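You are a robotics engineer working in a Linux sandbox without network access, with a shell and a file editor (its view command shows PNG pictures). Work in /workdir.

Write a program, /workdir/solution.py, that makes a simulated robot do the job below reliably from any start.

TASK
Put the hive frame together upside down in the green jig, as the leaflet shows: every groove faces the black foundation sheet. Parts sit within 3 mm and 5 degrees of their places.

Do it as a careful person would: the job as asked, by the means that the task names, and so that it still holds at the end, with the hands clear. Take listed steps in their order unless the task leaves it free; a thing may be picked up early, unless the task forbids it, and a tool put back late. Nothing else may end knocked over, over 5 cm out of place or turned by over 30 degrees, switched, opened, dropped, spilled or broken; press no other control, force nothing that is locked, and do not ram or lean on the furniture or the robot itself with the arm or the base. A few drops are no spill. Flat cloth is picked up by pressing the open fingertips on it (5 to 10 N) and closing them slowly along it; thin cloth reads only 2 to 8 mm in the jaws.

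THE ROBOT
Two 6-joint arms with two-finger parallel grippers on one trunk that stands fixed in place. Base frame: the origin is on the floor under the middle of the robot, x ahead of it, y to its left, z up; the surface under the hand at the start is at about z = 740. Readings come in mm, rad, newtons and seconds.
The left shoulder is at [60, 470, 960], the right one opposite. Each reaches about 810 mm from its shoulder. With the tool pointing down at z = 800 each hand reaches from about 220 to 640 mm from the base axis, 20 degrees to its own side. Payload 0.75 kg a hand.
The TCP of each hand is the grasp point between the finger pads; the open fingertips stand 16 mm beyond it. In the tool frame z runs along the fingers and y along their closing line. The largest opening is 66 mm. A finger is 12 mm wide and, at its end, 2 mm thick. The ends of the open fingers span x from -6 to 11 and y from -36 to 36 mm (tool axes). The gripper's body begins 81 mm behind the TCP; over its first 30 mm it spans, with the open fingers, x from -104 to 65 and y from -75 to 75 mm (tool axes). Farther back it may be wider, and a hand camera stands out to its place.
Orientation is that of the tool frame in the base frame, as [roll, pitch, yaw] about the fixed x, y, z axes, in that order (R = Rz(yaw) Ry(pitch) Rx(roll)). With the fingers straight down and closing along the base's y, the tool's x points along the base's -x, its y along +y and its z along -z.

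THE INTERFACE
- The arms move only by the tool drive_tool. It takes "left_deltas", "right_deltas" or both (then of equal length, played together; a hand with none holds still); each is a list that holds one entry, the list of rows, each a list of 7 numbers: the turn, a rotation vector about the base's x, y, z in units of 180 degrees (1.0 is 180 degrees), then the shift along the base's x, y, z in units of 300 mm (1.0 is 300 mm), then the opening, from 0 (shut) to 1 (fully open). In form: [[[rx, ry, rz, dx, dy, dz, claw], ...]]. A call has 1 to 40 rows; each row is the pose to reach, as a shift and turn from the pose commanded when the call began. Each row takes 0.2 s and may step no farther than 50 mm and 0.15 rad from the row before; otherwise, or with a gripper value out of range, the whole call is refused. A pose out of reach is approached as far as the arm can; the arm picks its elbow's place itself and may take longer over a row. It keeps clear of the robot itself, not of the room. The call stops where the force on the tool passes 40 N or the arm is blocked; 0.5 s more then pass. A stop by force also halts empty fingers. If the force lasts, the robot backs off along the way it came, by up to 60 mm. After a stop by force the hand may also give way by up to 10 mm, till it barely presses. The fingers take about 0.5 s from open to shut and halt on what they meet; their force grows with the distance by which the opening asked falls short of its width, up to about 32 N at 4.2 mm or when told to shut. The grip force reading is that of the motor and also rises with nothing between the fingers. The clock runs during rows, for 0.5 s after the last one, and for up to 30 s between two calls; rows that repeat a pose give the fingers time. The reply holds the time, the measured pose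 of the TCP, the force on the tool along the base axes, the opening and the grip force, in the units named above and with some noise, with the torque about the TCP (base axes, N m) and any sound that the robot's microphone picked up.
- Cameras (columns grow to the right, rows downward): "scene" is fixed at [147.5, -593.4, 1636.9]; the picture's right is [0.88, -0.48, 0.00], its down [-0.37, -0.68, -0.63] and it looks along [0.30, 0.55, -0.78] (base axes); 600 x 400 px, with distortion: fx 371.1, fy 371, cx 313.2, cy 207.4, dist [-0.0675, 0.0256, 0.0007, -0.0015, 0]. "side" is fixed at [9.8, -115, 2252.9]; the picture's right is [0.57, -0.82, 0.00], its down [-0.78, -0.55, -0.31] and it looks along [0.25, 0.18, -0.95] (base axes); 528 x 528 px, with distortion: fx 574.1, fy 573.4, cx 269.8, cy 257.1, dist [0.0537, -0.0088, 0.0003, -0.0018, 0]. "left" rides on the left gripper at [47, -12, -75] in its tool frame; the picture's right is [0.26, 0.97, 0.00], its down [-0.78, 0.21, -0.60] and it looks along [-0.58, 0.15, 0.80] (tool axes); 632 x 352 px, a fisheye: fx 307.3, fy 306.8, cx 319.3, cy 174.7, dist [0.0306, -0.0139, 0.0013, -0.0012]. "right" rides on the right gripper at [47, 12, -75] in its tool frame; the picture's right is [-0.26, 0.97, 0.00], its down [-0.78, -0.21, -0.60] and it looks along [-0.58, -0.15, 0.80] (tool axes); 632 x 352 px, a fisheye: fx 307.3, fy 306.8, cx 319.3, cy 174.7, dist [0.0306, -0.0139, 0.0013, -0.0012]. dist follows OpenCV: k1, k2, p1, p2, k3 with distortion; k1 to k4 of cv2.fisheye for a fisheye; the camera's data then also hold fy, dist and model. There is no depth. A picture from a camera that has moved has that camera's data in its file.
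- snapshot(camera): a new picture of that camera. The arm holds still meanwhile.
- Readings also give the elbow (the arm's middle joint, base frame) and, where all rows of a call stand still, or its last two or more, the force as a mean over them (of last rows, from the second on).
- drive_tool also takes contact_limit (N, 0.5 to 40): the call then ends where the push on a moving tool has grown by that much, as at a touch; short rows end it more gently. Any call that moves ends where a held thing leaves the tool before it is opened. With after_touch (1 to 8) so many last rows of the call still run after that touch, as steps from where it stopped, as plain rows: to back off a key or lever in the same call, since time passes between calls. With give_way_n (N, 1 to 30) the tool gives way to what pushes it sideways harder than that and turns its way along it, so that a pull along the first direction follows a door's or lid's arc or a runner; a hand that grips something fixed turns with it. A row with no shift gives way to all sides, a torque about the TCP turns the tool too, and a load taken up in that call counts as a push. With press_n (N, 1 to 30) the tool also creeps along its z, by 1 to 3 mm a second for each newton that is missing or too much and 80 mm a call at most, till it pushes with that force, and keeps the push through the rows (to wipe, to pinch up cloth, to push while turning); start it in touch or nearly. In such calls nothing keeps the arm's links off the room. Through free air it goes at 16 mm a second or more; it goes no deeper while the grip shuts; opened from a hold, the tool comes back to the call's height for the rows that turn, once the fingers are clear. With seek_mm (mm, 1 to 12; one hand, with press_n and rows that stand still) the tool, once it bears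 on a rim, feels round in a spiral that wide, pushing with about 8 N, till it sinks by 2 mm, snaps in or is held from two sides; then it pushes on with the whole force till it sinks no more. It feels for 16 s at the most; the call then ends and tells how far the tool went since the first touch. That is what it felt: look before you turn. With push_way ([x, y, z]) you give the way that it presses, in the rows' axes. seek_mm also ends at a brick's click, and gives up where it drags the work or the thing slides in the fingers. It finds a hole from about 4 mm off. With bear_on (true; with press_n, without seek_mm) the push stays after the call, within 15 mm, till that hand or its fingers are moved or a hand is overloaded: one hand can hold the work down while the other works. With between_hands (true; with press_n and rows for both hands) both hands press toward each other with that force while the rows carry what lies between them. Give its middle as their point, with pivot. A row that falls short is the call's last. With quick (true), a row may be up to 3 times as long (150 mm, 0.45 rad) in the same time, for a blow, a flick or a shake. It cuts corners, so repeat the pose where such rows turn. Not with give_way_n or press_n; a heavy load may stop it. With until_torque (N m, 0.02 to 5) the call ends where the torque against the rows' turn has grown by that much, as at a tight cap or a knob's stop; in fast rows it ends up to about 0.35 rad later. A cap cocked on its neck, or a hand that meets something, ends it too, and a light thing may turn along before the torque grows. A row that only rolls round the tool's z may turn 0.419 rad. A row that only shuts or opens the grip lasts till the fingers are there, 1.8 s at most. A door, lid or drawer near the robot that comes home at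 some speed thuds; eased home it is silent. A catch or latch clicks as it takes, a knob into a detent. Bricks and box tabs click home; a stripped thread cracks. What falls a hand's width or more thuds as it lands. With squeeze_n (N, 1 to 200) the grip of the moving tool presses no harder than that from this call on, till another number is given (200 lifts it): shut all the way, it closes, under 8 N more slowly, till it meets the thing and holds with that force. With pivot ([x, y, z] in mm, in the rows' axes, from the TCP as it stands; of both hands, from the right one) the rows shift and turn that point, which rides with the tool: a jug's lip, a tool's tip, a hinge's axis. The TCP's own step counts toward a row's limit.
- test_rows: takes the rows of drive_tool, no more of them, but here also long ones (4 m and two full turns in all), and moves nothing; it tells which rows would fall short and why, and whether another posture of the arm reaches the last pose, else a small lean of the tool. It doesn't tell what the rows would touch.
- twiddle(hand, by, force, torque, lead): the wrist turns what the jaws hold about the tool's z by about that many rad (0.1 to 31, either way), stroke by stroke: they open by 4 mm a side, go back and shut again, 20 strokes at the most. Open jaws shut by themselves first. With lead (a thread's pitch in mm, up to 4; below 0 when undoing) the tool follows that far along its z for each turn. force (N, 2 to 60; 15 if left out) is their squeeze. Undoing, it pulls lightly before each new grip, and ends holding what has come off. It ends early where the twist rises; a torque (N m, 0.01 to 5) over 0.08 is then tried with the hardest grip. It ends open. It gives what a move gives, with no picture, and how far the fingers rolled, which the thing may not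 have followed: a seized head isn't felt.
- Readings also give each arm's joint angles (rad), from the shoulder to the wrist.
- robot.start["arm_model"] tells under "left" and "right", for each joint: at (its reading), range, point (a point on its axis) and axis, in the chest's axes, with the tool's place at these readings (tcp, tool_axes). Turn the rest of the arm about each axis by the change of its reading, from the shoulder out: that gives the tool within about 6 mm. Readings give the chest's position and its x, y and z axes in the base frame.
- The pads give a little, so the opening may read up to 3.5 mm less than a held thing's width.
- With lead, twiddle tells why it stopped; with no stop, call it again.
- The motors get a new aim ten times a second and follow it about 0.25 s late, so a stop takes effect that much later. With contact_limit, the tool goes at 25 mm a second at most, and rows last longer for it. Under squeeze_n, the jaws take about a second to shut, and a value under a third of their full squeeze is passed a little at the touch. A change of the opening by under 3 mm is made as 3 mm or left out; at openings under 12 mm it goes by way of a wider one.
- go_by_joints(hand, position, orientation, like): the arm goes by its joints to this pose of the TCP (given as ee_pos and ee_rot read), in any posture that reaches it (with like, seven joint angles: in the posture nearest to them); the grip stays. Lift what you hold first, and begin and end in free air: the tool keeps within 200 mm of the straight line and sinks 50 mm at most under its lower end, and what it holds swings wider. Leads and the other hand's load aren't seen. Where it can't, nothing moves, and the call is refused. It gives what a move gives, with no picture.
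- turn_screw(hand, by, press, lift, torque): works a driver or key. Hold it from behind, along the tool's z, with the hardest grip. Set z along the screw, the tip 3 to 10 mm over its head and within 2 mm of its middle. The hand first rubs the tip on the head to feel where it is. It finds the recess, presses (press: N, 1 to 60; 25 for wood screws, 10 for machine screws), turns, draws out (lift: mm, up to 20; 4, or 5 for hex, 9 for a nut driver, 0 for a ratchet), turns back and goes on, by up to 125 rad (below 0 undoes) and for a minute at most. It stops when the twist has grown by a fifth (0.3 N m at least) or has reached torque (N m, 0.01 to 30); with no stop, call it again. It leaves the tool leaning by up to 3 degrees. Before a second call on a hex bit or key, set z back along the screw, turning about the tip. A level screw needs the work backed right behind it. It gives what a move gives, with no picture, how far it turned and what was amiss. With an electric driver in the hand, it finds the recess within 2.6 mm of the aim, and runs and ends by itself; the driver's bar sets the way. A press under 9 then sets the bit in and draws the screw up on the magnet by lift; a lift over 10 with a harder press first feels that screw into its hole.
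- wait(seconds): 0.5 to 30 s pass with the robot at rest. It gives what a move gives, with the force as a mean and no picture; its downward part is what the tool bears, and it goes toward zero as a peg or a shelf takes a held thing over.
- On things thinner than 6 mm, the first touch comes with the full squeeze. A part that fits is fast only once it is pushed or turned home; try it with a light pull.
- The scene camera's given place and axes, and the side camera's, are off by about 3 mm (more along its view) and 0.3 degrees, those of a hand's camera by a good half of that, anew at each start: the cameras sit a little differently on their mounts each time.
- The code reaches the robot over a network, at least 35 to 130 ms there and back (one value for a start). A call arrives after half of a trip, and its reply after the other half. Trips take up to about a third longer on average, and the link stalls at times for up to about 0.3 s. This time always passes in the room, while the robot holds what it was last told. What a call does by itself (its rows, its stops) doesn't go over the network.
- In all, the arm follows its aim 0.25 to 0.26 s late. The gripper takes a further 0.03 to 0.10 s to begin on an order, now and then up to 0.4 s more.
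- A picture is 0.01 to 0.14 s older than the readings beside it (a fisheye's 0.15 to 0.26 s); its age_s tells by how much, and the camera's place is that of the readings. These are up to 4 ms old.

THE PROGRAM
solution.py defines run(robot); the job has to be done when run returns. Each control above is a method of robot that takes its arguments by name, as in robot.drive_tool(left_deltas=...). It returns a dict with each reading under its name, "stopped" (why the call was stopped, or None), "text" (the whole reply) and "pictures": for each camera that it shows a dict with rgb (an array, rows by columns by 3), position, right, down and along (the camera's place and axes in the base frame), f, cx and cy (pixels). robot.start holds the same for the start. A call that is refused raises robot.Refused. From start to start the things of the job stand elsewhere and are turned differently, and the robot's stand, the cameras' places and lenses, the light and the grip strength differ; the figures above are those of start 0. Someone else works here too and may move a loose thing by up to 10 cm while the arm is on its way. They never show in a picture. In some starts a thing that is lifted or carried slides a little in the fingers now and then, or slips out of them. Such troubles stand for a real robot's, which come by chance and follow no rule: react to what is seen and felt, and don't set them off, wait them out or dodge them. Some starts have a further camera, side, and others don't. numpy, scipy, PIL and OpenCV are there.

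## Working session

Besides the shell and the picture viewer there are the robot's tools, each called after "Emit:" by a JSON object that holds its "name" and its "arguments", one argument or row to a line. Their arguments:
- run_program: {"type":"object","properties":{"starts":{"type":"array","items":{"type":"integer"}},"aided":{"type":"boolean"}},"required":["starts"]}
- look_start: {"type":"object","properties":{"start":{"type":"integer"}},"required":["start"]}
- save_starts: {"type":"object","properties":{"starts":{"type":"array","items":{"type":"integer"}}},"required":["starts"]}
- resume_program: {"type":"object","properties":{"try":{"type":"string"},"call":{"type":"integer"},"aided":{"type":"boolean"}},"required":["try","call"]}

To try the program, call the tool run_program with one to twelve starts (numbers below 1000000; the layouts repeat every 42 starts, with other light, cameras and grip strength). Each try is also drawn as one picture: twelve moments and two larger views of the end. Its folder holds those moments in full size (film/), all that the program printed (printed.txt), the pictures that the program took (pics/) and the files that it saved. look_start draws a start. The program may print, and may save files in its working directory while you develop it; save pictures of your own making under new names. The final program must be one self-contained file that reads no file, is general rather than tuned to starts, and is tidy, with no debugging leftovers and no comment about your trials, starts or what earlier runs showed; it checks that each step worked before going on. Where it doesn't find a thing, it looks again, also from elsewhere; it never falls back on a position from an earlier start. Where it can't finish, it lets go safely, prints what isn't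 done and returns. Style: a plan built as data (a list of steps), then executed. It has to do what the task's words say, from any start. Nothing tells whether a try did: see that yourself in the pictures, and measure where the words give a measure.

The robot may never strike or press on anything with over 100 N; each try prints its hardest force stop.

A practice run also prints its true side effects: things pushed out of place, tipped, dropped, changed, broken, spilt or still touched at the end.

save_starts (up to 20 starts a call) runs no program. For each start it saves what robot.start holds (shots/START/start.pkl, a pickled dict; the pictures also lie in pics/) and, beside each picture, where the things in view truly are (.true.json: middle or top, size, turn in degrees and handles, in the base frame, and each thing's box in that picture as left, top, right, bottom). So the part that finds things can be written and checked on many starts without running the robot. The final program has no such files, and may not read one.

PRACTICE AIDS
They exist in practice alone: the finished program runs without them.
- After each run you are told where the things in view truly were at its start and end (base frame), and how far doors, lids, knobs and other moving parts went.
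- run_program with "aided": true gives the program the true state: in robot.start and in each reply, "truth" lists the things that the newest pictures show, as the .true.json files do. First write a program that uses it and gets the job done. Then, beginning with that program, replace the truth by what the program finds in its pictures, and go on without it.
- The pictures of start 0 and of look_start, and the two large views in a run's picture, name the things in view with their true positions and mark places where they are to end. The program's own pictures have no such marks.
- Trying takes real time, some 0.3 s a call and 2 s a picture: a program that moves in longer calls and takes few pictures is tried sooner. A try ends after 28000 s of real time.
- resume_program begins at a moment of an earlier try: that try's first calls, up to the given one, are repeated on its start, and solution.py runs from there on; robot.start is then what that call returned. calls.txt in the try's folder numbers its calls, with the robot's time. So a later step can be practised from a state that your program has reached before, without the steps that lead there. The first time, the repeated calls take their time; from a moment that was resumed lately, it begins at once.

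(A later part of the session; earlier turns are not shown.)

```bash
cd /workdir; cat src/a_geometry.py src/b_shapes.py
```

```text
"""Put a hive frame together upside down in its jig.

Models of the jig and the parts are fitted to the edges in the hand cameras' pictures. One Kalman filter keeps the
places of all things together with the errors of both arms. Grasps, hand-overs, views and paths are searched for
in that model, and the free hand watches each part go in. Lengths are in mm, angles in rad.
"""
import copy
import itertools
from collections import namedtuple
from operator import itemgetter

import cv2
import numpy as np
from scipy.ndimage import map_coordinates
from scipy.sparse.csgraph import dijkstra
from scipy.spatial import ConvexHull
from scipy.spatial.transform import Rotation

TABLE_Z = 740.0
UP = np.array([0.0, 0.0, 1.0])
X, Y, Z = range(3)
first = itemgetter(0)


class Setback(Exception):
    """A move did not work out; the step starts afresh from what the cameras show."""


# ---------------------------------------------------------------------------------------------------------------------
# Poses: 4 x 4 matrices, singly or in stacks. A twist is a rotation vector followed by a shift.

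def norm(v):
    return np.linalg.norm(v, axis=-1)


def unit(v):
    return v / (norm(v)[..., None] + 1e-12)


def shrunk(v, by):
    return unit(v) * max(norm(v) - by, 0)


def about(axis, angle):
    i, j = (axis + 1) % 3, (axis + 2) % 3
    R = np.zeros(np.shape(angle) + (3, 3))
    R[..., axis, axis] = 1
    R[..., i, i] = R[..., j, j] = np.cos(angle)
    R[..., j, i] = np.sin(angle)
    R[..., i, j] = -np.sin(angle)
    return R


def pose(p=(0, 0, 0), R=np.eye(3)):
    T = np.zeros(np.broadcast_shapes(np.shape(p)[:-1], np.shape(R)[:-2]) + (4, 4))
    T[..., :3, :3], T[..., :3, 3], T[..., 3, 3] = R, p, 1
    return T


def lift(height):
    return pose(np.multiply.outer(height, UP))


def inv(T):
    R = np.swapaxes(T[..., :3, :3], -1, -2)
    return pose(-(R @ T[..., :3, 3:])[..., 0], R)


def apply(T, points):
    return np.asarray(points, float) @ np.swapaxes(T[..., :3, :3], -1, -2) + T[..., None, :3, 3]


def twist(x):
    return pose(x[..., 3:], Rotation.from_rotvec(np.array(x[..., :3])).as_matrix())


def untwist(T):
    return np.concatenate([Rotation.from_matrix(T[..., :3, :3]).as_rotvec(), T[..., :3, 3]], -1)


def adjoint(T):
    R = T[:3, :3]
    return np.block([[R, np.zeros((3, 3))], [np.cross(T[:3, 3], R.T).T, R]])


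def frame_along(z, x):
    """Axes whose z runs along the given z and whose x leans toward the given x."""
    z = unit(np.asarray(z, float))
    y = unit(np.cross(z, x))
    return np.stack([np.cross(y, z), y, np.broadcast_to(z, y.shape)], -1)


def spread(turn, shift, at=np.eye(4)):
    """Covariance of a body's twist, from deviations along the axes of a frame given in the body."""
    A = adjoint(at)
    return A @ np.diag(np.r_[np.ones(3) * turn, np.ones(3) * shift] ** 2) @ A.T


def point_jacobian(points):
    """How points of a body move with its twist."""
    turn = np.cross(np.eye(3), points[:, None]).transpose(0, 2, 1)
    return np.concatenate([turn, np.broadcast_to(np.eye(3), turn.shape)], -1)


# ---------------------------------------------------------------------------------------------------------------------
# The arms

HANDS = ("left", "right")
OTHER = {"left": "right", "right": "left"}
SIGN = {"left": -1, "right": 1}
UPPER_ARM, FOREARM, HAND_LENGTH, FULL_OPENING = np.array([59.5, 0, 300]), 300.0, 199.7, 66.0
STRAIGHT_ELBOW = np.arctan2(UPPER_ARM[X], UPPER_ARM[Z])
JOINT_LOW = np.array([-1.0, -1.2, STRAIGHT_ELBOW + 0.24, -2.9, 0.2, -2.9])
JOINT_HIGH = np.array([2.2, 1.17, 2.7, 2.9, 1.95, 2.9])


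def shoulder(hand):
    return np.array([60.0, -470.0 * SIGN[hand], 960.0])


def forward(hand, q):
    """The tool's pose at the joint angles q."""
    s = SIGN[hand]
    upper = about(Z, s * q[..., 0]) @ about(Y, q[..., 1])
    fore = upper @ about(Y, q[..., 2])
    R = fore @ about(Z, s * q[..., 3]) @ about(Y, q[..., 4]) @ about(Z, s * q[..., 5])
    return pose(shoulder(hand) + upper @ UPPER_ARM + fore[..., Z] * FOREARM + R[..., Z] * HAND_LENGTH, R)


def inverse(hand, T):
    """The joint angles, elbow up and wrist bent forward, that come nearest to the tool pose T."""
    s, upper = SIGN[hand], norm(UPPER_ARM)
    wrist = T[..., :3, 3] - HAND_LENGTH * T[..., :3, Z] - shoulder(hand)
    bend = np.arccos(np.clip((norm(wrist) ** 2 - upper ** 2 - FOREARM ** 2) / (2 * upper * FOREARM), -1, 1))
    swing = np.arctan2(wrist[..., Y], wrist[..., X])
    lean = (np.arctan2(norm(wrist[..., :2]), wrist[..., Z]) - STRAIGHT_ELBOW
            - np.arctan2(FOREARM * np.sin(bend), upper + FOREARM * np.cos(bend)))
    M = about(Y, -(lean + bend + STRAIGHT_ELBOW)) @ about(Z, -swing) @ T[..., :3, :3]
    return np.stack([s * swing, lean, bend + STRAIGHT_ELBOW, s * np.arctan2(M[..., 1, 2], M[..., 0, 2]),
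                     np.arccos(np.clip(M[..., 2, 2], -1, 1)), s * np.arctan2(M[..., 2, 1], -M[..., 2, 0])], -1)


def strain(q):
    """A cost for postures near the joints' limits, infinite beyond them."""
    room = np.minimum(q - JOINT_LOW, JOINT_HIGH - q)
    cost = (np.clip(1 - room / [0.3, 0.15, 0.55, 0.3, 0.35, 0.3], 0, 1) ** 2 * [1, 1, 1.5, 1, 1, 1]).sum(-1)
    return np.where(room.min(-1) > 0, cost, np.inf)


def jacobian(hand, q):
    return untwist(inv(forward(hand, q)) @ forward(hand, q + 1e-5 * np.eye(6))).T * 1e5


def gravity_lever(hand, q):
    """The lever of the hand's weight on each joint, in forearm lengths."""
    heights = (forward(hand, q[..., None, :] + 1e-4 * np.eye(7, 6)) @ [0, 0, -100, 1])[..., Z]
    return (heights[..., 6:] - heights[..., :6]) * 1e4 / FOREARM


# ---------------------------------------------------------------------------------------------------------------------
# Balls (x, y, z, radius) stand in for the arms when clearances and lines of sight are worked out.

BODY_BALLS = np.array(
    [(0, y, -89, 19) for y in (-60, -40, 40, 60)] + [(x, y, -90, 20) for x in (-21, 21) for y in (-25, 0, 25)]
    + [(50, y, -82, 18) for y in (-12, 12)] + [(-50, 0, -110, 18), (0, 0, -125, 36), (0, 0, -160, 44)]
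    + [(x, y, z, 22) for x, z in ((-92, -106), (-98, -122), (-78, -120)) for y in (-6, 6)], float)


def finger_balls(opening):
    balls = []
    for z in (15, 10, 4, -3, -11, -20, -30, -41, -52, -64):
        taper = min(1.0, (17 - z) / 60)
        r = 1.5 + 10 * taper
        across = np.linspace(-3 - 21 * taper + r, 9 + 19 * taper - r, 3)
        balls += [(x, side * (opening / 2 + r), z, r) for x in across for side in (1, -1)]
    return np.array(balls)


def gripper_balls(opening):
    return np.vstack([finger_balls(opening), BODY_BALLS])


def moved(T, balls):
    centres = apply(T, balls[:, :3])
    return np.concatenate([centres, np.broadcast_to(balls[:, 3:], centres.shape[:-1] + (1,))], -1)


def arm_balls(hand, q, on_tool):
    """The given balls on the tool, and those of the arm's links, at the joint angles q."""
    T = forward(hand, q)
    wrist = T[..., :3, 3] - HAND_LENGTH * T[..., :3, Z]
    elbow = shoulder(hand) + about(Z, SIGN[hand] * q[..., 0]) @ about(Y, q[..., 1]) @ UPPER_ARM
    centres = np.stack([wrist + (elbow - wrist) * t for t in np.linspace(0, 1, 6)]
                       + [elbow + (shoulder(hand) - elbow) * t for t in (0.2, 0.4)], -2)
    links = np.concatenate([centres, np.full(centres.shape[:-1] + (1,), 52.0)], -1)
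    return np.concatenate([moved(T, on_tool), links], -2)


def box_distance(points, boxes):
    beyond = np.maximum(boxes[..., 0, :] - points, points - boxes[..., 1, :])
    return norm(np.maximum(beyond, 0)) + np.minimum(beyond.max(-1), 0)


def gaps(balls, solids):
    """Each ball's distance from a list of (pose, boxes), up to 40 mm."""
    gap = np.full(balls.shape[:-1], 40.0)
    for T, boxes in solids:
        local, r = (balls[..., :3] - T[:3, 3]) @ T[:3, :3], balls[..., 3]
        near = box_distance(local, np.array([boxes[:, 0].min(0), boxes[:, 1].max(0)])) - r < gap
        gap[near] = np.minimum(gap[near], box_distance(local[near][:, None], boxes).min(1) - r[near])
    return gap


def ball_gaps(balls, others):
    """Each ball's distance from the nearest of the others."""
    a, b = balls[..., :3], np.swapaxes(others[..., :3], -1, -2)
    square = (a * a).sum(-1)[..., None] + (b * b).sum(-2)[..., None, :] - 2 * a @ b
    return (np.sqrt(np.maximum(square, 0)) - others[..., None, :, 3]).min(-1) - balls[..., 3]


def behind_balls(points, balls, margin=2.5):
    """Which points are hidden by the balls from an eye at the origin."""
    centres = balls[..., :3]
    along = unit(points) @ np.swapaxes(centres, -1, -2)
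    inside = ((balls[..., 3] + margin) ** 2 - (centres * centres).sum(-1))[..., None, :] + along ** 2
    return ((inside > 0) & (along > 0) & (along - np.sqrt(np.maximum(inside, 0)) < norm(points)[..., None])).any(-1)


def behind_boxes(eyes, points, solids, spare=22.0):
    """Which points are hidden from which eyes by boxes that lie farther than `spare` in front of the point."""
    hidden = np.zeros((len(eyes), len(points)), bool)
    for T, boxes in solids:
        origin = apply(inv(T), eyes)[:, None]
        way = apply(inv(T), points) - origin + 1e-9
        for low, high in boxes:
            a, b = (low - origin) / way, (high - origin) / way
            enter, leave = np.minimum(a, b).max(-1), np.maximum(a, b).min(-1)
            hidden |= (enter < leave) & (leave > 0) & (enter < 1 - spare / norm(way))
    return hidden


# ---------------------------------------------------------------------------------------------------------------------
# The things, each a union of convex pieces

GREEN, BROWN, PALE, DARK, WHITE, PALE_ON_WHITE = range(6)


class Shape:
    """A solid with points along its edges, for fitting to pictures, and boxes, for clearances."""

    def __init__(self, pieces, one_box=False, spacing=2.5):
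        self.colours = np.array([colour for colour, _ in pieces])
        boxes = np.array([[corners.min(0), corners.max(0)] for _, corners in pieces])
        self.low, self.high = boxes[:, 0].min(0), boxes[:, 1].max(0)
        self.middle, self.size = (self.low + self.high) / 2, self.high - self.low
        self.thin_axis, self.wide_axis, self.long_axis = np.argsort(self.size)
        self.boxes = np.array([[self.low, self.high]]) if one_box else boxes
        faces, points, tangents = [], [], []
        for _, corners in pieces:
            planes = ConvexHull(corners).equations
            planes = planes[np.unique(np.round(planes, 4) + 0.0, axis=0, return_index=True)[1]]
            faces.append(planes)
            on = np.abs(corners @ planes[:, :3].T + planes[:, 3]) < 1e-4
            for i, j in itertools.combinations(range(len(corners)), 2):
                if (on[i] & on[j]).sum() >= 2:
                    edge = corners[j] - corners[i]
                    count = max(1, round(norm(edge) / spacing))
                    points += [corners[i] + edge * (k + 0.5) / count for k in range(count)]
                    tangents += [unit(edge)] * count
        most = max(map(len, faces))
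        self.planes = np.array([np.vstack([planes] + [planes[:1]] * (most - len(planes))) for planes in faces])
        self.points, self.tangents = self._true_edges(np.array(points), np.array(tangents))

    def _true_edges(self, points, tangents):
        """Leave out the seams where pieces meet in a flat face or inside the solid."""
        angles = (np.arange(36) + 0.37) * np.pi / 18
        circle = 0.12 * np.stack([np.cos(angles), np.sin(angles)])
        ring = points[:, None] + (frame_along(tangents, [0.31, 0.57, 0.76])[..., :2] @ circle).transpose(0, 2, 1)
        filled = np.zeros(ring.shape[:2], bool)
        for planes in self.planes:
            filled |= (ring @ planes[:, :3].T + planes[:, 3]).max(-1) < 0
        keep = np.flatnonzero((filled.sum(1) < 36) & (np.abs(filled.sum(1) - 18) > 1))
        keep = keep[np.sort(np.unique(np.round(points[keep] * 2) + 0.0, axis=0, return_index=True)[1])]
        return points[keep], tangents[keep]

    def cast(self, origins, rays):
        """The distance along each ray to the solid, and the colour and normal of the face that it meets."""
        depth, colour, normal = np.full(len(rays), np.inf), np.full(len(rays), -1), np.zeros((len(rays), 3))
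        origins, rays = np.broadcast_to(origins, rays.shape), rays + 1e-9
        a, b = (self.low - origins) / rays, (self.high - origins) / rays
        near = np.flatnonzero(np.maximum(a, b).min(1) > np.maximum(np.minimum(a, b).max(1), 0))
        planes, shape = self.planes.reshape(-1, 4), (len(near),) + self.planes.shape[:2]
        slope = (rays[near] @ planes[:, :3].T).reshape(shape)
        cross = -(origins[near] @ planes[:, :3].T + planes[:, 3]).reshape(shape) / slope
        entries = np.where(slope < 0, cross, -np.inf)
        enter = entries.max(2)
        enter[(enter > np.where(slope < 0, np.inf, cross).min(2)) | (enter < 0)] = np.inf
        row, piece = np.arange(len(near)), enter.argmin(1)
        depth[near], colour[near] = enter[row, piece], self.colours[piece]
        normal[near] = self.planes[piece, entries[row, piece].argmax(1), :3]
        return depth, colour, normal

    def is_edge_on(self, T):
        """Whether little of the solid faces an eye in whose frame it has the pose T."""
        areas = 1 / self.size
        return np.abs(unit(inv(T)[:3, 3] - self.middle)) @ areas < 0.22 * areas.max()

    def grid(self, spacing):
        axes = [np.linspace(a, b, int(np.ceil((b - a) / spacing)) + 1) for a, b in zip(self.low, self.high)]
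        return np.array(list(itertools.product(*axes)))


def cast(scene, rays, origins=np.zeros((1, 3))):
    """The first of a list of (shape, pose) that each ray meets: distance, colour, normal and its index."""
    depth, normal = np.full(len(rays), np.inf), np.zeros((len(rays), 3))
    colour, index = np.full(len(rays), -1), np.full(len(rays), -1)
    for k, (shape, T) in enumerate(scene):
        d, c, n = shape.cast(apply(inv(T), origins), rays @ T[:3, :3])
        hit = d < depth
        depth[hit], colour[hit], normal[hit], index[hit] = d[hit], c[hit], n[hit] @ T[:3, :3].T, k
    return depth, colour, normal, index


def box(xs, ys, zs):
    return np.array(list(itertools.product(xs, ys, zs)), float)


def prism(xz, ys):
    return np.array([(x, y, z) for x, z in xz for y in ys], float)


def mirrored(corners, *axes):
    copies = [corners]
    for axis in axes:
        copies += [c * (1 - 2 * np.eye(3)[axis]) for c in copies]
    return copies


def painted(colour, pieces):
    return [(colour, corners) for corners in pieces]


PLATE_HEIGHT, POST_HEIGHT, SLOT_X = 14.0, 53.5, 97.8
LUG_HEIGHT, NOTCH_Z, END_HEIGHT, SHEET_Z = 9.5, 149.5, 159.0, 12.5


def jig_shape():
    """Origin in the middle of the plate's top, x along it."""
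    pieces = [(GREEN, box((-150, 150), (-50, 50), (-PLATE_HEIGHT, 0)))]
    for back, front, tip in ((80.25, 92.25, 89.4), (115.3, 103.4, 106.2)):
        post = np.vstack([box((back, front), (14.6, 27.8), (0,)), box((back, tip), (16.1, 27.8), (POST_HEIGHT,)),
                          [(front, 14.6, 47), (front, 27.8, 47), (back, 14.6, 47)]])
        pieces += painted(BROWN, mirrored(post, X, Y))
    stop = prism([(121.3, 0), (132.8, 0), (132.8, 13.7), (123.4, 13.7), (121.3, 8)], (-14.5, 14.5))
    return Shape(pieces + painted(BROWN, mirrored(stop, X)))


def top_bar_shape():
    """Lying as in the jig, the groove on top."""
    pieces = [box((-92.5, 92.5), (-13.5, 13.5), (0, SHEET_Z))]
    pieces += mirrored(box((-92.5, 92.5), (2.6, 13.5), (SHEET_Z, 18.7)), Y)
    pieces += mirrored(box((92.5, 103.4), (-10.6, 10.6), (0, LUG_HEIGHT)), X)
    pieces += mirrored(box((103.4, 120.65), (-13.5, 13.5), (0, LUG_HEIGHT)), X)
    return Shape(painted(PALE, pieces), one_box=True)


def bottom_bar_shape():
    """Lying as in the jig, the groove underneath."""
    pieces = [box((-92.2, 92.2), (-12.6, 12.6), (4.7, 9.5))] + mirrored(box((-92.2, 92.2), (2.8, 12.6), (0, 4.7)), Y)
    pieces += mirrored(box((92.2, 103.1), (-9.4, 9.4), (4.7, 9.5)), X)
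    pieces += mirrored(box((92.2, 103.1), (2.8, 9.4), (0, 4.7)), X, Y)
    return Shape(painted(PALE, pieces), one_box=True)


def end_bar_shape():
    """Standing on its fork, x across its width, the groove on the -y face."""
    faces = (-4.8, 4.8)
    outlines = [[(13.2, 0), (17.5, 0), (17.5, LUG_HEIGHT), (11.3, LUG_HEIGHT), (11.3, 3.5)],
                [(2.1, LUG_HEIGHT), (17.5, LUG_HEIGHT), (17.5, 58.3), (14.2, 66), (2.1, 66)],
                [(2.1, 66), (14.2, 66), (14.2, NOTCH_Z), (5.4, NOTCH_Z), (2.1, 143.3)],
                [(9.9, NOTCH_Z), (14.2, NOTCH_Z), (14.2, END_HEIGHT), (11.6, END_HEIGHT), (9.9, 155.5)]]
    pieces = [half for outline in outlines for half in mirrored(prism(outline, faces), X)]
    return Shape(painted(PALE, pieces + [box((-5.4, 5.4), (-1.7, 4.8), (LUG_HEIGHT, NOTCH_Z))]), one_box=True)


def sheet_shape():
    """Standing on a long edge, along x."""
    half = [(91.6, 0), (95.5, 3.9), (95.5, 137.1), (91.6, 141)]
    return Shape([(DARK, prism(half + [(-x, z) for x, z in half], (-1.5, 1.5)))])


def rest_shape():
    rails = mirrored(box((67.5, 76), (-48.6, 48.6), (8.7, 20)), X)
    return Shape(painted(BROWN, [box((-90, 90), (-55, 55), (0, 8.7))] + rails))


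def rack_shape():
    pieces = [box((-100, 100), (-60, 60), (0, 10))]
    for side in (1, -1):
        pieces += mirrored(box((35, 65), (-30 + side * 5.2, -30 + side * 8.6), (10, 40)), X)
        pieces += mirrored(box((51.2, 62.2), (35 + side * 3, 35 + side * 9), (10, 41)), X)
    return Shape(painted(BROWN, pieces))


def leaflet_shape():
    """The leaning panel, from its foot up along z."""
    shape = Shape([(WHITE, box((-210, 210), (0, 4), (0, 304)))], spacing=8)
    shape.boxes = shape.boxes + [(-10, -6, 0), (10, 100, 10)]
    return shape


SHAPES = {"jig": jig_shape(), "leaflet": leaflet_shape(), "rest": rest_shape(), "rack": rack_shape(),
          "top bar": top_bar_shape(), "bottom bar": bottom_bar_shape(), "sheet": sheet_shape()}
END_BARS = ("end bar A", "end bar B")
SHAPES.update(dict.fromkeys(END_BARS, end_bar_shape()))

# Things that are looked for together, each with its pose over the table in the group's frame.
GROUPS = {
    "jig": {"jig": lift(PLATE_HEIGHT)},
    "leaflet": {"leaflet": pose(R=about(X, -0.51))},
    "rest": {"rest": pose(), "top bar": pose((0, -30, 20)), "bottom bar": pose((0, 30, 20))},
    "rack": {"rack": pose(), "end bar A": pose((-50, -30, 10)), "end bar B": pose((50, -30, 10)),
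             "sheet": pose((0, 35, 10))},
}

# Where the parts belong, in the jig's frame.
PLACES = {"top bar": pose(), "sheet": lift(SHEET_Z), "bottom bar": lift(NOTCH_Z),
          "end bar A": pose((SLOT_X, 0, 0), about(Z, -np.pi / 2)), "end bar B": pose((-SLOT_X, 0, 0), about(Z, np.pi / 2))}

# The table, the robot's stand and trunk and the neighbouring work place; then the room that unseen things may take up.
FURNITURE = (np.eye(4), np.array([[(-2000, -2000, 0), (2000, 2000, TABLE_Z)], [(-900, -900, 0), (195, 900, 840)],
                                  [(-900, -220, 0), (50, 220, 1600)], [(0, -2000, 0), (2000, -585, 860)],
                                  [(0, -2000, 0), (2000, -495, 765)]], float))
UNSEEN = (np.eye(4), np.array([[(290, -700, 0), (2000, 600, 915)], [(640, -700, 0), (2000, 600, 1010)]], float))


def turned(shape, axis, angle=np.pi):
    """A turn of a part about its middle."""
    return pose(shape.middle) @ pose(R=about(axis, angle)) @ pose(-shape.middle)


def rolled(shape, angle):
    return turned(shape, shape.long_axis, angle)


def lying_poses(shape):
    """The ways in which a part may lie on the table, but for a half turn about its length."""
    axes = np.eye(3)
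    return [lift(shape.size[up] / 2) @ pose(R=frame_along(axes[up], axes[shape.long_axis]).T) @ pose(-shape.middle)
            for up in (shape.thin_axis, shape.wide_axis) if shape.size[up] < 1.6 * shape.size.min()]


FINGER_ROOM = 15.0
BAR_SKEWS = (0, -0.1, 0.1, -0.2, 0.2, -0.3, 0.3)
Grasps = namedtuple("Grasps", "tool width cost")
Kind = namedtuple("Kind", "grasps symmetries tips gate caught drops rolls skews groove")
Groove = namedtuple("Groove", "facing half_length")


def pick_out(rows, which):
    return type(rows)(*(column[which] for column in rows))


def grasp_set(shape, pinches, weight):
    """Tool poses on a part from (closing axis, width, cost, contact points). Shallow and lopsided grips cost more."""
    sets = []
    for axis, width, least, contacts in pinches:
        sides = frame_along(np.eye(3)[axis], np.eye(3)[(axis + 1) % 3]) @ about(Z, np.arange(36) * np.pi / 18)
        turns = np.concatenate([sides @ about(X, np.pi / 2), sides @ about(X, -np.pi / 2)])
        opened = gripper_balls(width + FINGER_ROOM)
        for contact, (short, cost) in itertools.product(contacts, ((2, 0), (8, 0.15), (13, 0.8), (15, 1.8))):
            T = pose(contact, turns) @ lift(-short)
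            gap = gaps(moved(T, opened), [(np.eye(4), shape.boxes)])
            T = T[(gap.min(1) > 2) & (gap[:, -len(BODY_BALLS):].min(1) > 10)]
            cost += least + weight * (norm(contact - shape.middle) / 60) ** 2
            sets.append((T, np.full(len(T), width), np.full(len(T), cost)))
    return Grasps(*map(np.concatenate, zip(*sets)))


def part_kind(name, pinches, weight, symmetry_axes, **rest):
    symmetries = [np.eye(4)] + [turned(SHAPES[name], axis) for axis in symmetry_axes]
    return Kind(grasp_set(SHAPES[name], pinches, weight), symmetries, **rest)


# tips: the points that go in first. gate: the height over the seat at which they enter. caught: the height from which
# the part slides home by itself. drops, rolls: how high and how aslant it may be let go where the hand can't do better.
# skews: how aslant the fingers may take it.
KINDS = {
    "top bar": part_kind(
        "top bar", [(Y, 27.0, 0, [(x, 0, 12) for x in range(-75, 76, 15)]),
                    (Z, 18.7, 0, [(x, 0, 9.4) for x in range(-60, 61, 30)])], 0.8, [Z],
        tips=np.array([(-105, 0, 0), (105, 0, 0.0)]), gate=POST_HEIGHT, caught=40,
        drops=(0, 6, 12, 18, 26, 34), rolls=(0, -0.09, 0.09), skews=BAR_SKEWS, groove=Groove(UP, 80)),
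    "bottom bar": part_kind(
        "bottom bar", [(Y, 25.2, 0, [(x, 0, 5) for x in range(-75, 76, 15)]),
                       (Z, 9.5, 0, [(x, 0, 4.8) for x in range(-60, 61, 30)])], 0.5, [Z],
        tips=np.array([(-98, 0, 0), (98, 0, 0.0)]), gate=END_HEIGHT - NOTCH_Z, caught=4.5,
        drops=(0,), rolls=(0, -0.05, 0.05), skews=BAR_SKEWS, groove=Groove(-UP, 80)),
    "sheet": part_kind(
        "sheet", [(Y, 3.0, 0, [(x, 0, z) for x in (-82, -66, -45, -22, 0, 22, 45, 66, 82) for z in (13, 128)]
                   + [(x, 0, z) for x in (-82, 82) for z in (30, 50, 70.5, 91, 111)])], 0.4, [X, Y, Z],
        tips=np.array([(-94, 0, 0), (94, 0, 0.0)]), gate=END_HEIGHT - SHEET_Z, caught=70,
        drops=(0, 12, 24, 36, 50), rolls=(0,), skews=(0, -0.08, 0.08), groove=None),
}
KINDS.update(dict.fromkeys(END_BARS, part_kind(
    END_BARS[0], [(Y, 9.6, 0, [(0, 0, z) for z in range(26, 140, 16)]),
                  (X, 28.4, 0.6, [(0, 0, z) for z in range(80, 141, 20)]),
                  (X, 35.0, 0.6, [(0, 0, 22), (0, 0, 42)])], 0.15, [],
    tips=np.array([(-12, 0, 0), (12, 0, 0.0)]), gate=POST_HEIGHT, caught=4.5,
    drops=(0,), rolls=(0,), skews=BAR_SKEWS, groove=Groove(np.array([0, -1.0, 0]), 55))))
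```

```bash
cd /workdir; cat src/c_vision.py
```

```text
# ---------------------------------------------------------------------------------------------------------------------
# Pictures

CLIPPED = 236


def sigmoid(x):
    return 1 / (1 + np.exp(-np.clip(x, -30, 30)))


def sample(image, uv):
    """The image's values at the pixel positions uv."""
    flat = uv.reshape(len(uv), -1, 2).astype(np.float32)
    values = cv2.remap(image, flat[..., 0], flat[..., 1], cv2.INTER_LINEAR, borderMode=cv2.BORDER_REPLICATE)
    return values.reshape(uv.shape[:-1] + image.shape[2:])


class Lens:
    def __init__(self, data):
        self.size = np.array(data["rgb"].shape[1::-1])
        self.focal, self.centre = np.array([data["f"], data["fy"]]), np.array([data["cx"], data["cy"]])
        self.k, self.fisheye = np.array(data["dist"], float), data["model"] == "fisheye"

    def project(self, points):
        k = self.k
        if self.fisheye:
            r = norm(points[..., :2]) + 1e-9
            angle = np.minimum(np.arctan2(r, points[..., Z]), 1.5)
            flat = points[..., :2] * (angle * np.polyval(np.r_[k[3::-1], 1], angle ** 2) / r)[..., None]
        else:
            x, y = (np.clip(points[..., i] / np.maximum(points[..., Z], 1e-3), -1.5, 1.5) for i in (X, Y))
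            r2 = x * x + y * y
            gain = 1 + r2 * (k[0] + r2 * (k[1] + r2 * k[4]))
            flat = np.stack([x * gain + 2 * k[2] * x * y + k[3] * (r2 + 2 * x * x),
                             y * gain + k[2] * (r2 + 2 * y * y) + 2 * k[3] * x * y], -1)
        return flat * self.focal + self.centre

    def rays(self, uv):
        flat = (uv - self.centre) / self.focal
        if self.fisheye:
            angle = r = norm(flat) + 1e-9
            for _ in range(5):
                angle = r / np.polyval(np.r_[self.k[3::-1], 1], angle ** 2)
            return np.concatenate([flat * (np.sin(angle) / r)[..., None], np.cos(angle)[..., None]], -1)
        rays = np.concatenate([flat, np.ones(flat.shape[:-1] + (1,))], -1)
        for _ in range(8):
            rays[..., :2] += (uv - self.project(rays)) / self.focal
        return unit(rays)

    def shows(self, uv, border=4):
        return ((uv > border) & (uv < self.size - 1 - border)).all(-1)

    def pixels(self, step):
        return np.stack(np.meshgrid(*(np.arange(step // 2, n, step) for n in self.size)), -1)


def camera_pose(data):
    U, _, V = np.linalg.svd(np.array([data["right"], data["down"], data["along"]]).T)
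    return pose(data["position"], U @ V)


class View:
    """A lens and the balls, in the camera's frame, that stand in its way."""

    def __init__(self, lens, balls):
        self.lens, self.balls = lens, balls

    def sees(self, points, scene=()):
        """Which points, given in the camera's frame, are in plain view."""
        seen = self.lens.shows(self.lens.project(points)) & (points[:, Z] > 5)
        seen[seen] = ~behind_balls(points[seen], self.balls)
        seen[seen] = cast(scene, unit(points[seen]))[0] > norm(points[seen]) - 0.4
        return seen


class Picture(View):
    """An image with a map for each colour, judged against the grey of the table."""

    # In the shade, pale wood may look brown and brown wood dark; the dark sheet may shine brownish or plain grey.
    # In full light pale wood looks white, which is of no help in front of the leaflet.
    LOOKS_LIKE = np.float32([[1, 0, 0, 0, 0, 0], [0, 1, 0.45, 0.25, 0, 0.45], [0, 0, 1, 0, 0, 1], [0, 0.3, 0, 1, 0, 0],
                             [0, 0, 0, 0, 1, -0.42]])

    def __init__(self, data, camera, balls, grey=None):
        super().__init__(Lens(data), balls)
        self.smooth = cv2.GaussianBlur(data["rgb"].astype(np.float32), (0, 0), 0.65)
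        red, green, blue = np.moveaxis(np.log(self.smooth + 6), -1, 0)
        tones = np.stack([red - green, green - blue, green], -1)
        self.grey = self._table_grey(tones, camera, grey)
        redder, yellower, lighter = np.moveaxis(tones - self.grey, -1, 0)
        clipped = sigmoid((self.smooth[..., 0] - CLIPPED) / 4)
        green = sigmoid((-redder - 0.17) / 0.04) * sigmoid((yellower - 0.1) / 0.05) * (1 - clipped)
        brown = (np.maximum(sigmoid((redder - 0.4 * yellower - 0.09) / 0.02), clipped)
                 * sigmoid((yellower - 0.285) / 0.025) * sigmoid((lighter + 1.5) / 0.15))
        rest = (1 - green) * (1 - brown)
        pale = rest * np.maximum(sigmoid((yellower - 0.13) / 0.03) * sigmoid((lighter + 0.9 * yellower + 0.4) / 0.08),
                                 np.maximum(sigmoid((lighter - 0.42) / 0.05), clipped))
        dark = (rest - pale) * sigmoid((-lighter - 0.62) / 0.1)
        white = rest * np.maximum(sigmoid((lighter - 0.3) / 0.06), clipped) * sigmoid((0.22 - yellower) / 0.04)
        self.colours = np.stack([green, brown, pale, dark, white], -1).astype(np.float32)
        self.maps = np.maximum(self.colours @ self.LOOKS_LIKE, 0)
        self.maps[..., DARK] += 0.32 * (rest - pale - dark)

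    def _table_grey(self, tones, camera, before):
        """The commonest dull tone among the pixels that look at the table."""
        uv = self.lens.pixels(5).reshape(-1, 2)
        rays = self.lens.rays(uv)
        down = rays @ camera[:3, :3].T
        depth = (TABLE_Z - camera[Z, 3]) / np.minimum(down[:, Z], -1e-3)
        x, y, _ = (camera[:3, 3] + down * depth[:, None]).T
        uv = uv[(x > 220) & (x < 700) & (np.abs(y) < 520) & ~behind_balls(rays * depth[:, None], self.balls, 6)]
        colours = self.smooth[uv[:, 1], uv[:, 0]]
        tones = tones[uv[:, 1], uv[:, 0]][(colours.min(1) > 45) & (colours.max(1) < 235)]
        grey = np.array([0.04, 0.04, 4.8]) if before is None else before
        for radius in (0.2, 0.15, 0.1, 0.08, 0.06) if before is None else (0.06, 0.05):
            like = (norm(tones[:, :2] - grey[:2]) < radius) & ((before is None) | (np.abs(tones[:, 2] - grey[2]) < 0.4))
            if like.sum() > 150:
                grey = np.median(tones[like], 0)
        return grey


# ---------------------------------------------------------------------------------------------------------------------
# Fitting a shape to a picture. Poses are those of the thing in the camera's frame.

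Outline = namedtuple("Outline", "points outward colour crease narrow length")
Fit = namedtuple("Fit", "pose information pull noise seen matched filled")
PALE_BLOOM = 0.3


def outline(view, shape, T, others):
    """The shape's edges in view, with their outward directions in the picture and the colours on either side."""
    lens, scene = view.lens, [(shape, T)] + others
    seen = view.sees(apply(T, shape.points), scene)
    points = shape.points[seen]
    uv = lens.project(apply(T, points))
    along = lens.project(apply(T, points + shape.tangents[seen])) - uv
    outward = unit(along)[:, ::-1] * [1, -1]
    (_, colour_a, normal_a, thing_a), (_, colour_b, normal_b, thing_b) = (
        cast(scene, lens.rays(uv + side * outward)) for side in (-0.9, 0.9))
    swapped = thing_a != 0
    outward[swapped] *= -1
    deeper = cast(scene[:1], lens.rays(uv - 3.2 * outward))[2]
    narrow = (deeper * np.where(swapped[:, None], normal_b, normal_a)).sum(1) < 0.9
    crease = colour_a == colour_b
    keep = ((thing_a == 0) | (thing_b == 0)) & (norm(along) > 0.15) & ~(crease & ((normal_a * normal_b).sum(1) > 0.9))
    colour, against = np.where(swapped, [colour_b, colour_a], [colour_a, colour_b])
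    colour[(colour == PALE) & (against == WHITE)] = PALE_ON_WHITE
    return pick_out(Outline(points, outward, colour, crease, narrow, np.minimum(norm(along), 1)), keep)


def too_few(edges):
    return edges.length[~edges.crease].sum() < 12


def edge_jacobian(lens, T, edges):
    """How far the edges move outward in the picture with the thing's twist."""
    seen = apply(T, edges.points)
    by_point = np.stack([lens.project(seen + 0.01 * axis) - lens.project(seen) for axis in T[:3, :3].T], -1) * 100
    return np.einsum("ni,nij->nj", edges.outward, by_point @ point_jacobian(edges.points))


def edge_profiles(picture, edges, T, reach):
    """Across each edge point: offsets, how much each looks like that edge, the slope, and whether its colour lies inside."""
    steps = np.arange(-reach - 3, reach + 3.01, 0.5)
    line = picture.lens.project(apply(T, edges.points))[:, None] + steps[:, None] * edges.outward[:, None]
    beside = edges.outward[:, None, ::-1] * [1, -1]
    strips = [sample(picture.smooth, line + k * beside) for k in (-1, 0, 1)]
    profile = sum(strips) / 3
    slope = np.pad(norm(profile[:, 2:] - profile[:, :-2]), ((0, 0), (1, 1)))
    own = sample(picture.maps, line)[np.arange(len(line)), :, edges.colour]
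    inner, outer = (own[:, :-12] + own[:, 2:-10]) / 2, (own[:, 10:-2] + own[:, 12:]) / 2
    possible = np.minimum(inner / 0.4, 1)
    likely = np.maximum(~edges.crease[:, None] * (inner - outer), 0.5 * possible)
    before, here, after = slope[:, 4:-8], slope[:, 6:-6], slope[:, 8:-4]
    peak = (here >= slope[:, 5:-7]) & (here > slope[:, 7:-5]) & (here > 4)
    parallel = here ** 2 / (here ** 2 + norm(strips[2] - strips[0])[:, 6:-6] ** 2 + 1e-6)
    offsets = steps[6:-6] + np.clip(0.5 * (before - after) / np.minimum(before - 2 * here + after, -1e-3), -0.5, 0.5)
    offsets -= PALE_BLOOM * (~edges.crease & (edges.colour == PALE))[:, None]
    return offsets, peak * likely * parallel * here / (here + 10), possible[:, 2 * reach]


def find_edges(picture, edges, T, reach):
    """For each edge point: the offset to the picture's edge, the trust in it, and whether its colour lies inside."""
    offsets, scores, inside = edge_profiles(picture, edges, T, reach)
    scores = scores * np.exp(-0.5 * (offsets / reach) ** 2)
    best = np.arange(len(scores)), scores.argmax(1)
    return offsets[best], np.where(scores[best] > 0.13, scores[best], 0), inside


def climb(score, mean, scatter, to_pixels, finest, rng):
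    """The point, in standard deviations, that best weighs a score against its own size, by ever narrower sampling."""
    for _ in range(7):
        width = np.sqrt(((to_pixels @ scatter) ** 2).sum(1).mean())
        if width < finest:
            break
        tries = mean + np.vstack([np.zeros(6), rng.normal(size=(500, 6)) @ scatter.T])
        best = tries[np.argsort((tries ** 2).sum(1) / 2 - score(tries, width))[:24]]
        mean = best[:8].mean(0)
        scatter = np.linalg.cholesky(1.3 * np.cov(best.T) + 0.04 * scatter @ scatter.T)
    return mean


def fit_by_colour(picture, edges, guess, root, rng):
    """Where the outline best has the thing's colour inside and not outside."""
    rim = pick_out(edges, rng.permutation(np.flatnonzero(~edges.crease))[:160])

    def score(tries, width):
        blur = float(np.clip(0.35 * width, 1, 8))
        maps = cv2.GaussianBlur(picture.maps, (0, 0), blur)
        uv = picture.lens.project(apply(guess @ twist(tries @ root.T), rim.points))
        contrast = sample(maps, uv - (1.5 + blur) * rim.outward) - sample(maps, uv + (1.5 + blur) * rim.outward)
        return 60 * (contrast[:, np.arange(len(rim.colour)), rim.colour] * picture.lens.shows(uv)).mean(1)

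    return climb(score, np.zeros(6), 1.4 * np.eye(6), edge_jacobian(picture.lens, guess, rim) @ root, 2.0, rng)


def fit_by_edges(picture, edges, guess, root, start, rng):
    """Where, within a few pixels of the start, most of the thing's edges lie on edges of the picture."""
    edges = pick_out(edges, rng.permutation(len(edges.points))[:320])
    T = guess @ twist(root @ start)
    offsets, scores, _ = edge_profiles(picture, edges, T, 8)
    scores *= (edges.length * np.where(edges.narrow & ~edges.crease, 0.5, 1))[:, None]
    to_pixels = edge_jacobian(picture.lens, T, edges) @ root
    shifts = np.arange(-10, 10.01, 0.5)

    def score(tries, width):
        table = (scores[..., None] * np.exp(-0.5 * ((offsets[..., None] - shifts) / max(0.6, 0.4 * width)) ** 2)).max(1)
        index = np.clip(np.round(2 * (tries - start) @ to_pixels.T + 20), 0, 40).astype(int)
        return 100 * table[np.arange(len(table)), index].sum(1) / edges.length.sum()

    scatter = np.linalg.inv(np.eye(6) / 1.5 ** 2 + to_pixels.T @ to_pixels / len(to_pixels) / 1.6 ** 2)
    return climb(score, start, np.linalg.cholesky(scatter), to_pixels, 0.45, rng)


def edge_information(lens, T, edges, weight, offset):
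    """What offsets of the edges tell about the twist, given that the whole outline may look a bit wide or narrow."""
    J = np.column_stack([edge_jacobian(lens, T, edges), ~edges.crease, offset])
    sums = J.T @ (J * (weight * edges.length * np.where(edges.narrow, 0.4, 1))[:, None])
    sums -= np.outer(sums[6], sums[6]) / (sums[6, 6] + 1 / 0.3 ** 2)
    return sums[:6, :6], sums[:6, 7]


def fit_noise(T, edges):
    """The part of a fit's error that more edge points don't average out."""
    centre = edges.points.mean(0)
    sight = centre - inv(T)[:3, 3]
    return spread(0.003, 0.1 + norm(sight) * np.array([0.0006, 0.0006, 0.004]),
                  pose(centre, frame_along(sight, [0.31, 0.57, 0.76])))


def fit_shape(picture, shape, guess, covariance, others, rng):
    """Fit the shape near the guessed pose. None if too little of it is in view."""
    covariance = covariance + spread(1e-4, 0.02)
    root, prior = np.linalg.cholesky(covariance), np.linalg.inv(covariance)
    edges = outline(picture, shape, guess, others)
    if too_few(edges):
        return None
    start = fit_by_colour(picture, edges, guess, root, rng)
    if start.any():
        edges = outline(picture, shape, guess @ twist(root @ start), others)
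        if too_few(edges):
            return None
    T = guess @ twist(root @ fit_by_edges(picture, edges, guess, root, start, rng))
    for reach in (3, 3, 2, 2, 2):
        offset, trust, inside = find_edges(picture, edges, T, reach)
        weight = trust / (1 + (4 * offset / reach) ** 2) ** 2 * (2 / reach) ** 2
        information, pull = edge_information(picture.lens, T, edges, weight, offset)
        step = np.linalg.solve(information + prior, pull - prior @ untwist(inv(guess) @ T))
        T, pull = T @ twist(step), pull - information @ step
    offset, trust, inside = find_edges(picture, edges, T, 3)
    matched = (trust > 0) & (offset < 1.2) & (offset > np.where(edges.narrow, -3.5, -1.2))
    beside = picture.lens.project(apply(T, edges.points))[:, None] + edges.outward[:, None] * [[-2], [2]]
    rim = edges.length * ~edges.crease * (sample(picture.smooth, beside).min((1, 2)) < CLIPPED)
    if rim.sum() < 10:
        return None
    return Fit(T, information, pull, fit_noise(T, edges), rim.sum(), matched @ rim / rim.sum(), inside @ rim / rim.sum())


def surprise(fit, guess, covariance):
    """The squared distance, in standard deviations, between a fit and the guess."""
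    H = fit.information
    pull = fit.pull - H @ untwist(inv(fit.pose) @ guess)
    return pull @ np.linalg.pinv(H + H @ (covariance + fit.noise) @ H, 1e-12, hermitian=True) @ pull


def groove_evidence(picture, shape, groove, T, others):
    """Above zero if the picture shows the groove on the face where the pose T has it, below if on the other."""
    along = np.eye(3)[shape.long_axis]
    across = np.cross(along, groove.facing)
    for side in (1, -1):
        face = side * groove.facing
        line = shape.middle + face * (shape.size / 2 + 0.1) + np.outer(
            np.linspace(-groove.half_length, groove.half_length, 30), along)
        line, normal, sideways = apply(T, line), T[:3, :3] @ face, T[:3, :3] @ across
        strips = line[:, None] + np.outer([-7, -1.5, 0, 1.5, 7], sideways)
        uv = picture.lens.project(strips)
        seen = picture.sees(strips.reshape(-1, 3), others).reshape(-1, 5).all(1)
        seen &= (unit(line) @ normal < -0.3) & (norm(uv[:, 0] - uv[:, 4]) > 10)
        if seen.sum() >= 6:
            blue = sample(picture.smooth, uv[seen])[..., 2]
            contrast = np.median(np.log((blue[:, [0, 4]].min(1) + 6) / (blue[:, 1:4].min(1) + 6)))
            plain = -0.4 if np.median(blue) > CLIPPED else -0.8
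            return side * np.interp(contrast, (-0.15, -0.08, 0.04, 0.1, 0.2), (0, plain, plain, 0, 1))
    return 0.0


def colour_marks(members):
    """Sets of (points, colour, weight) where a group of (shape, pose) shows a colour or, weighted below zero, doesn't."""
    marks, flat = [], []
    for shape, T in members:
        grid, size = shape.grid(12) - shape.middle, shape.size
        if np.ptp(apply(T, grid)[:, Z]) < 100:
            flat.append((shape, T))
            continue
        rim = grid[(np.abs(grid) > size / 2 - 1)[:, size > 20].any(1)]
        marks += [(apply(T, rim * (1 + side * (size > 20) / size) + shape.middle), shape.colours[0], weight)
                  for side, weight in ((-20, 0.6), (28, -0.5))]
    if flat:
        corners = np.vstack([apply(T, shape.grid(1e3)) for shape, T in flat])
        low, high = corners.min(0) - 15, corners.max(0) + 15
        step = max(5.0, np.sqrt((high - low)[:2].prod() / 900))
        above = box(np.arange(low[X], high[X], step), np.arange(low[Y], high[Y], step), (500,))
        depth, colour, _, _ = cast(flat, np.tile(-UP, (len(above), 1)), above)
        level = min(20.0, corners[:, Z].max()) * 0.7
        for c in set(colour) - {-1}:
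            marks += [(above[colour == c] - np.outer(depth[colour == c], UP), c, 1.0),
                      (above[colour != c] * [1, 1, 0] + level * UP, c, -1.0)]
    return marks


class Evidence:
    """The colours that (picture, camera) views show at points over the table, but for what the known things explain."""

    CELL = 5.0

    def __init__(self, views, known, centre=(575, 0), reach=(375, 640)):
        self.xs, self.ys = (np.arange(c - r, c + r, self.CELL) for c, r in zip(centre, reach))
        self.layers, self.views = {}, []
        for picture, camera in views:
            uv = picture.lens.pixels(4)
            rays = picture.lens.rays(uv.reshape(-1, 2))
            explained = cast([(shape, inv(camera) @ T) for shape, T in known], rays)[1]
            masks = [~behind_balls(rays * 2000, picture.balls)] + [~np.isin(explained, (c, WHITE)) for c in range(5)]
            masks = np.column_stack(masks).reshape(*uv.shape[:2], 6).astype(np.float32)
            masks = cv2.resize(cv2.erode(masks, np.ones((2, 2))), tuple(picture.lens.size))
            self.views.append((picture.lens, inv(camera), masks[..., 0].copy(), picture.colours * masks[..., 1:]))

    def layer(self, z):
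        if z not in self.layers:
            points, total, seen_by = box(self.xs, self.ys, (TABLE_Z + z,)), 0, 0.3
            for lens, to_camera, free, maps in self.views:
                local = apply(to_camera, points).reshape(len(self.xs), len(self.ys), 3)
                uv = lens.project(local)
                seen = (lens.shows(uv) * (local[..., Z] > 5) * sample(free, uv))[..., None]
                total, seen_by = total + seen * sample(maps, uv), seen_by + seen
            self.layers[z] = (total / seen_by).astype(np.float32)
        return self.layers[z]

    def find_standing(self, members, yaws):
        """The place on the table that best fits a group of (shape, pose), after its score of up to 1."""
        marks, rows, columns = colour_marks(members), len(self.xs), len(self.ys)
        size = int(max(norm(points[:, :2]).max() for points, _, _ in marks) / self.CELL) + 2
        scores = np.zeros((len(yaws), rows, columns), np.float32)
        for points, c, weight in marks:
            points = points[np.linspace(0, len(points) - 1, min(len(points), 110)).astype(int)]
            heights = np.where(points[:, Z] < 30, np.round(points[:, Z] / 10) * 10, np.round(points[:, Z] / 20) * 20)
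            padded = {z: np.pad(self.layer(z)[..., c], size) * np.float32(weight / len(points)) for z in set(heights)}
            for score, yaw in zip(scores, yaws):
                cells = np.round((points @ about(Z, yaw).T)[:, :2] / self.CELL).astype(int) + size
                for (i, j), z in zip(cells, heights):
                    score += padded[z][i:i + rows, j:j + columns]
        k, i, j = np.unravel_index(scores.argmax(), scores.shape)
        return (scores.max() / sum(max(weight, 0) for _, _, weight in marks),
                pose((self.xs[i], self.ys[j], TABLE_Z), about(Z, yaws[k])))

    def find_fallen(self, shape, rng):
        """Poses of any kind that fit a part by its colour, the best first. Low ones near the middle are preferred."""
        heights, corner = np.arange(0, 220, self.CELL), np.array([self.xs[0], self.ys[0], TABLE_Z])
        volume = np.stack([self.layer(z)[..., shape.colours[0]] for z in heights], -1)
        centre = np.array([self.xs.mean(), self.ys.mean()])
        size, grid = shape.size, shape.grid(14) - shape.middle
        inner = np.unique(grid * (size > size.min()), axis=0) * (1 - 10 / size)
        sides = size < size.max() if np.median(size) < 100 else size > size.min()
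        outer = np.vstack([(inner + np.eye(3)[axis] * (side * (size[axis] / 2 + 9) - inner))[::len(inner) // 12]
                           for axis in np.flatnonzero(sides) for side in (1, -1)])

        def score(T):
            inside, outside = (map_coordinates(volume, (apply(T, points) - corner).T / self.CELL, order=1).mean(0)
                               for points in (inner, outer))
            aloft = apply(T, shape.grid(1e3) - shape.middle)[..., Z].min(1) - TABLE_Z
            return inside - 0.8 * outside - np.maximum(0.003 * aloft, -0.02 * aloft) - 0.0004 * norm(T[:, :2, 3] - centre)

        for _ in range(4):
            chances = volume.ravel().astype(float) ** 4 + 1e-12
            seeds = np.unravel_index(rng.choice(volume.size, 30000, p=chances / chances.sum()), volume.shape)
            T = pose(corner + self.CELL * np.column_stack(seeds), Rotation.random(30000, random_state=rng).as_matrix())
            for keep, shift in zip((300, 150, 60, 40, 20, 10, 5, 5), (20, 16, 12, 8, 6, 4, 2, 1)):
                best = T[np.argsort(-score(T))[:keep]]
                steps = rng.normal(size=(4000, 6)) * shift * [0.012, 0.012, 0.012, 1, 1, 1] * (rng.random((4000, 6)) < 0.5)
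                T = np.vstack([best, best[rng.integers(keep, size=4000)] @ twist(steps)])
            T = T[score(T).argmax()]
            yield T @ pose(-shape.middle)
            for i, j, _ in np.round((apply(T, inner) - corner) / self.CELL).astype(int):
                volume[max(i - 3, 0):i + 4, max(j - 3, 0):j + 4] = 0


def ways_round(shape, T):
    """The poses that a search by colour can't tell from T, each with the covariance of a fit near it."""
    if shape.size[shape.wide_axis] > 100:
        return [(T, spread(0.06, 5, pose(shape.middle)))]
    covariance = spread(np.where(np.arange(3) == shape.long_axis, 0.22, 0.04), 5, pose(shape.middle))
    return [(T @ rolled(shape, roll) @ turned(shape, shape.thin_axis, end_over_end), covariance)
            for roll in np.arange(8) * np.pi / 4 for end_over_end in (0, np.pi)]


def merit(views, shape, guess, covariance, known, rng):
    """How well, up to 1, a shape near the guessed pose fits the edges in the views; and its pose in the best of them."""
    fits = [(camera, fit_shape(picture, shape, inv(camera) @ guess, covariance,
                               [(other, inv(camera) @ T) for other, T in known], rng)) for picture, camera in views]
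    fits = [(fit.seen * fit.matched * fit.filled, fit.seen, camera @ fit.pose) for camera, fit in fits if fit]
    fitting, seen, poses = zip((0, 30, guess), *fits)
    return sum(fitting) / sum(seen), poses[np.argmax(fitting)]


def best_way_round(views, shape, T, known, rng):
    """The merit and the pose of the way round, near T, in which a part best fits the views."""
    return max((merit(views, shape, *way, known, rng) for way in ways_round(shape, T)), key=first)
```

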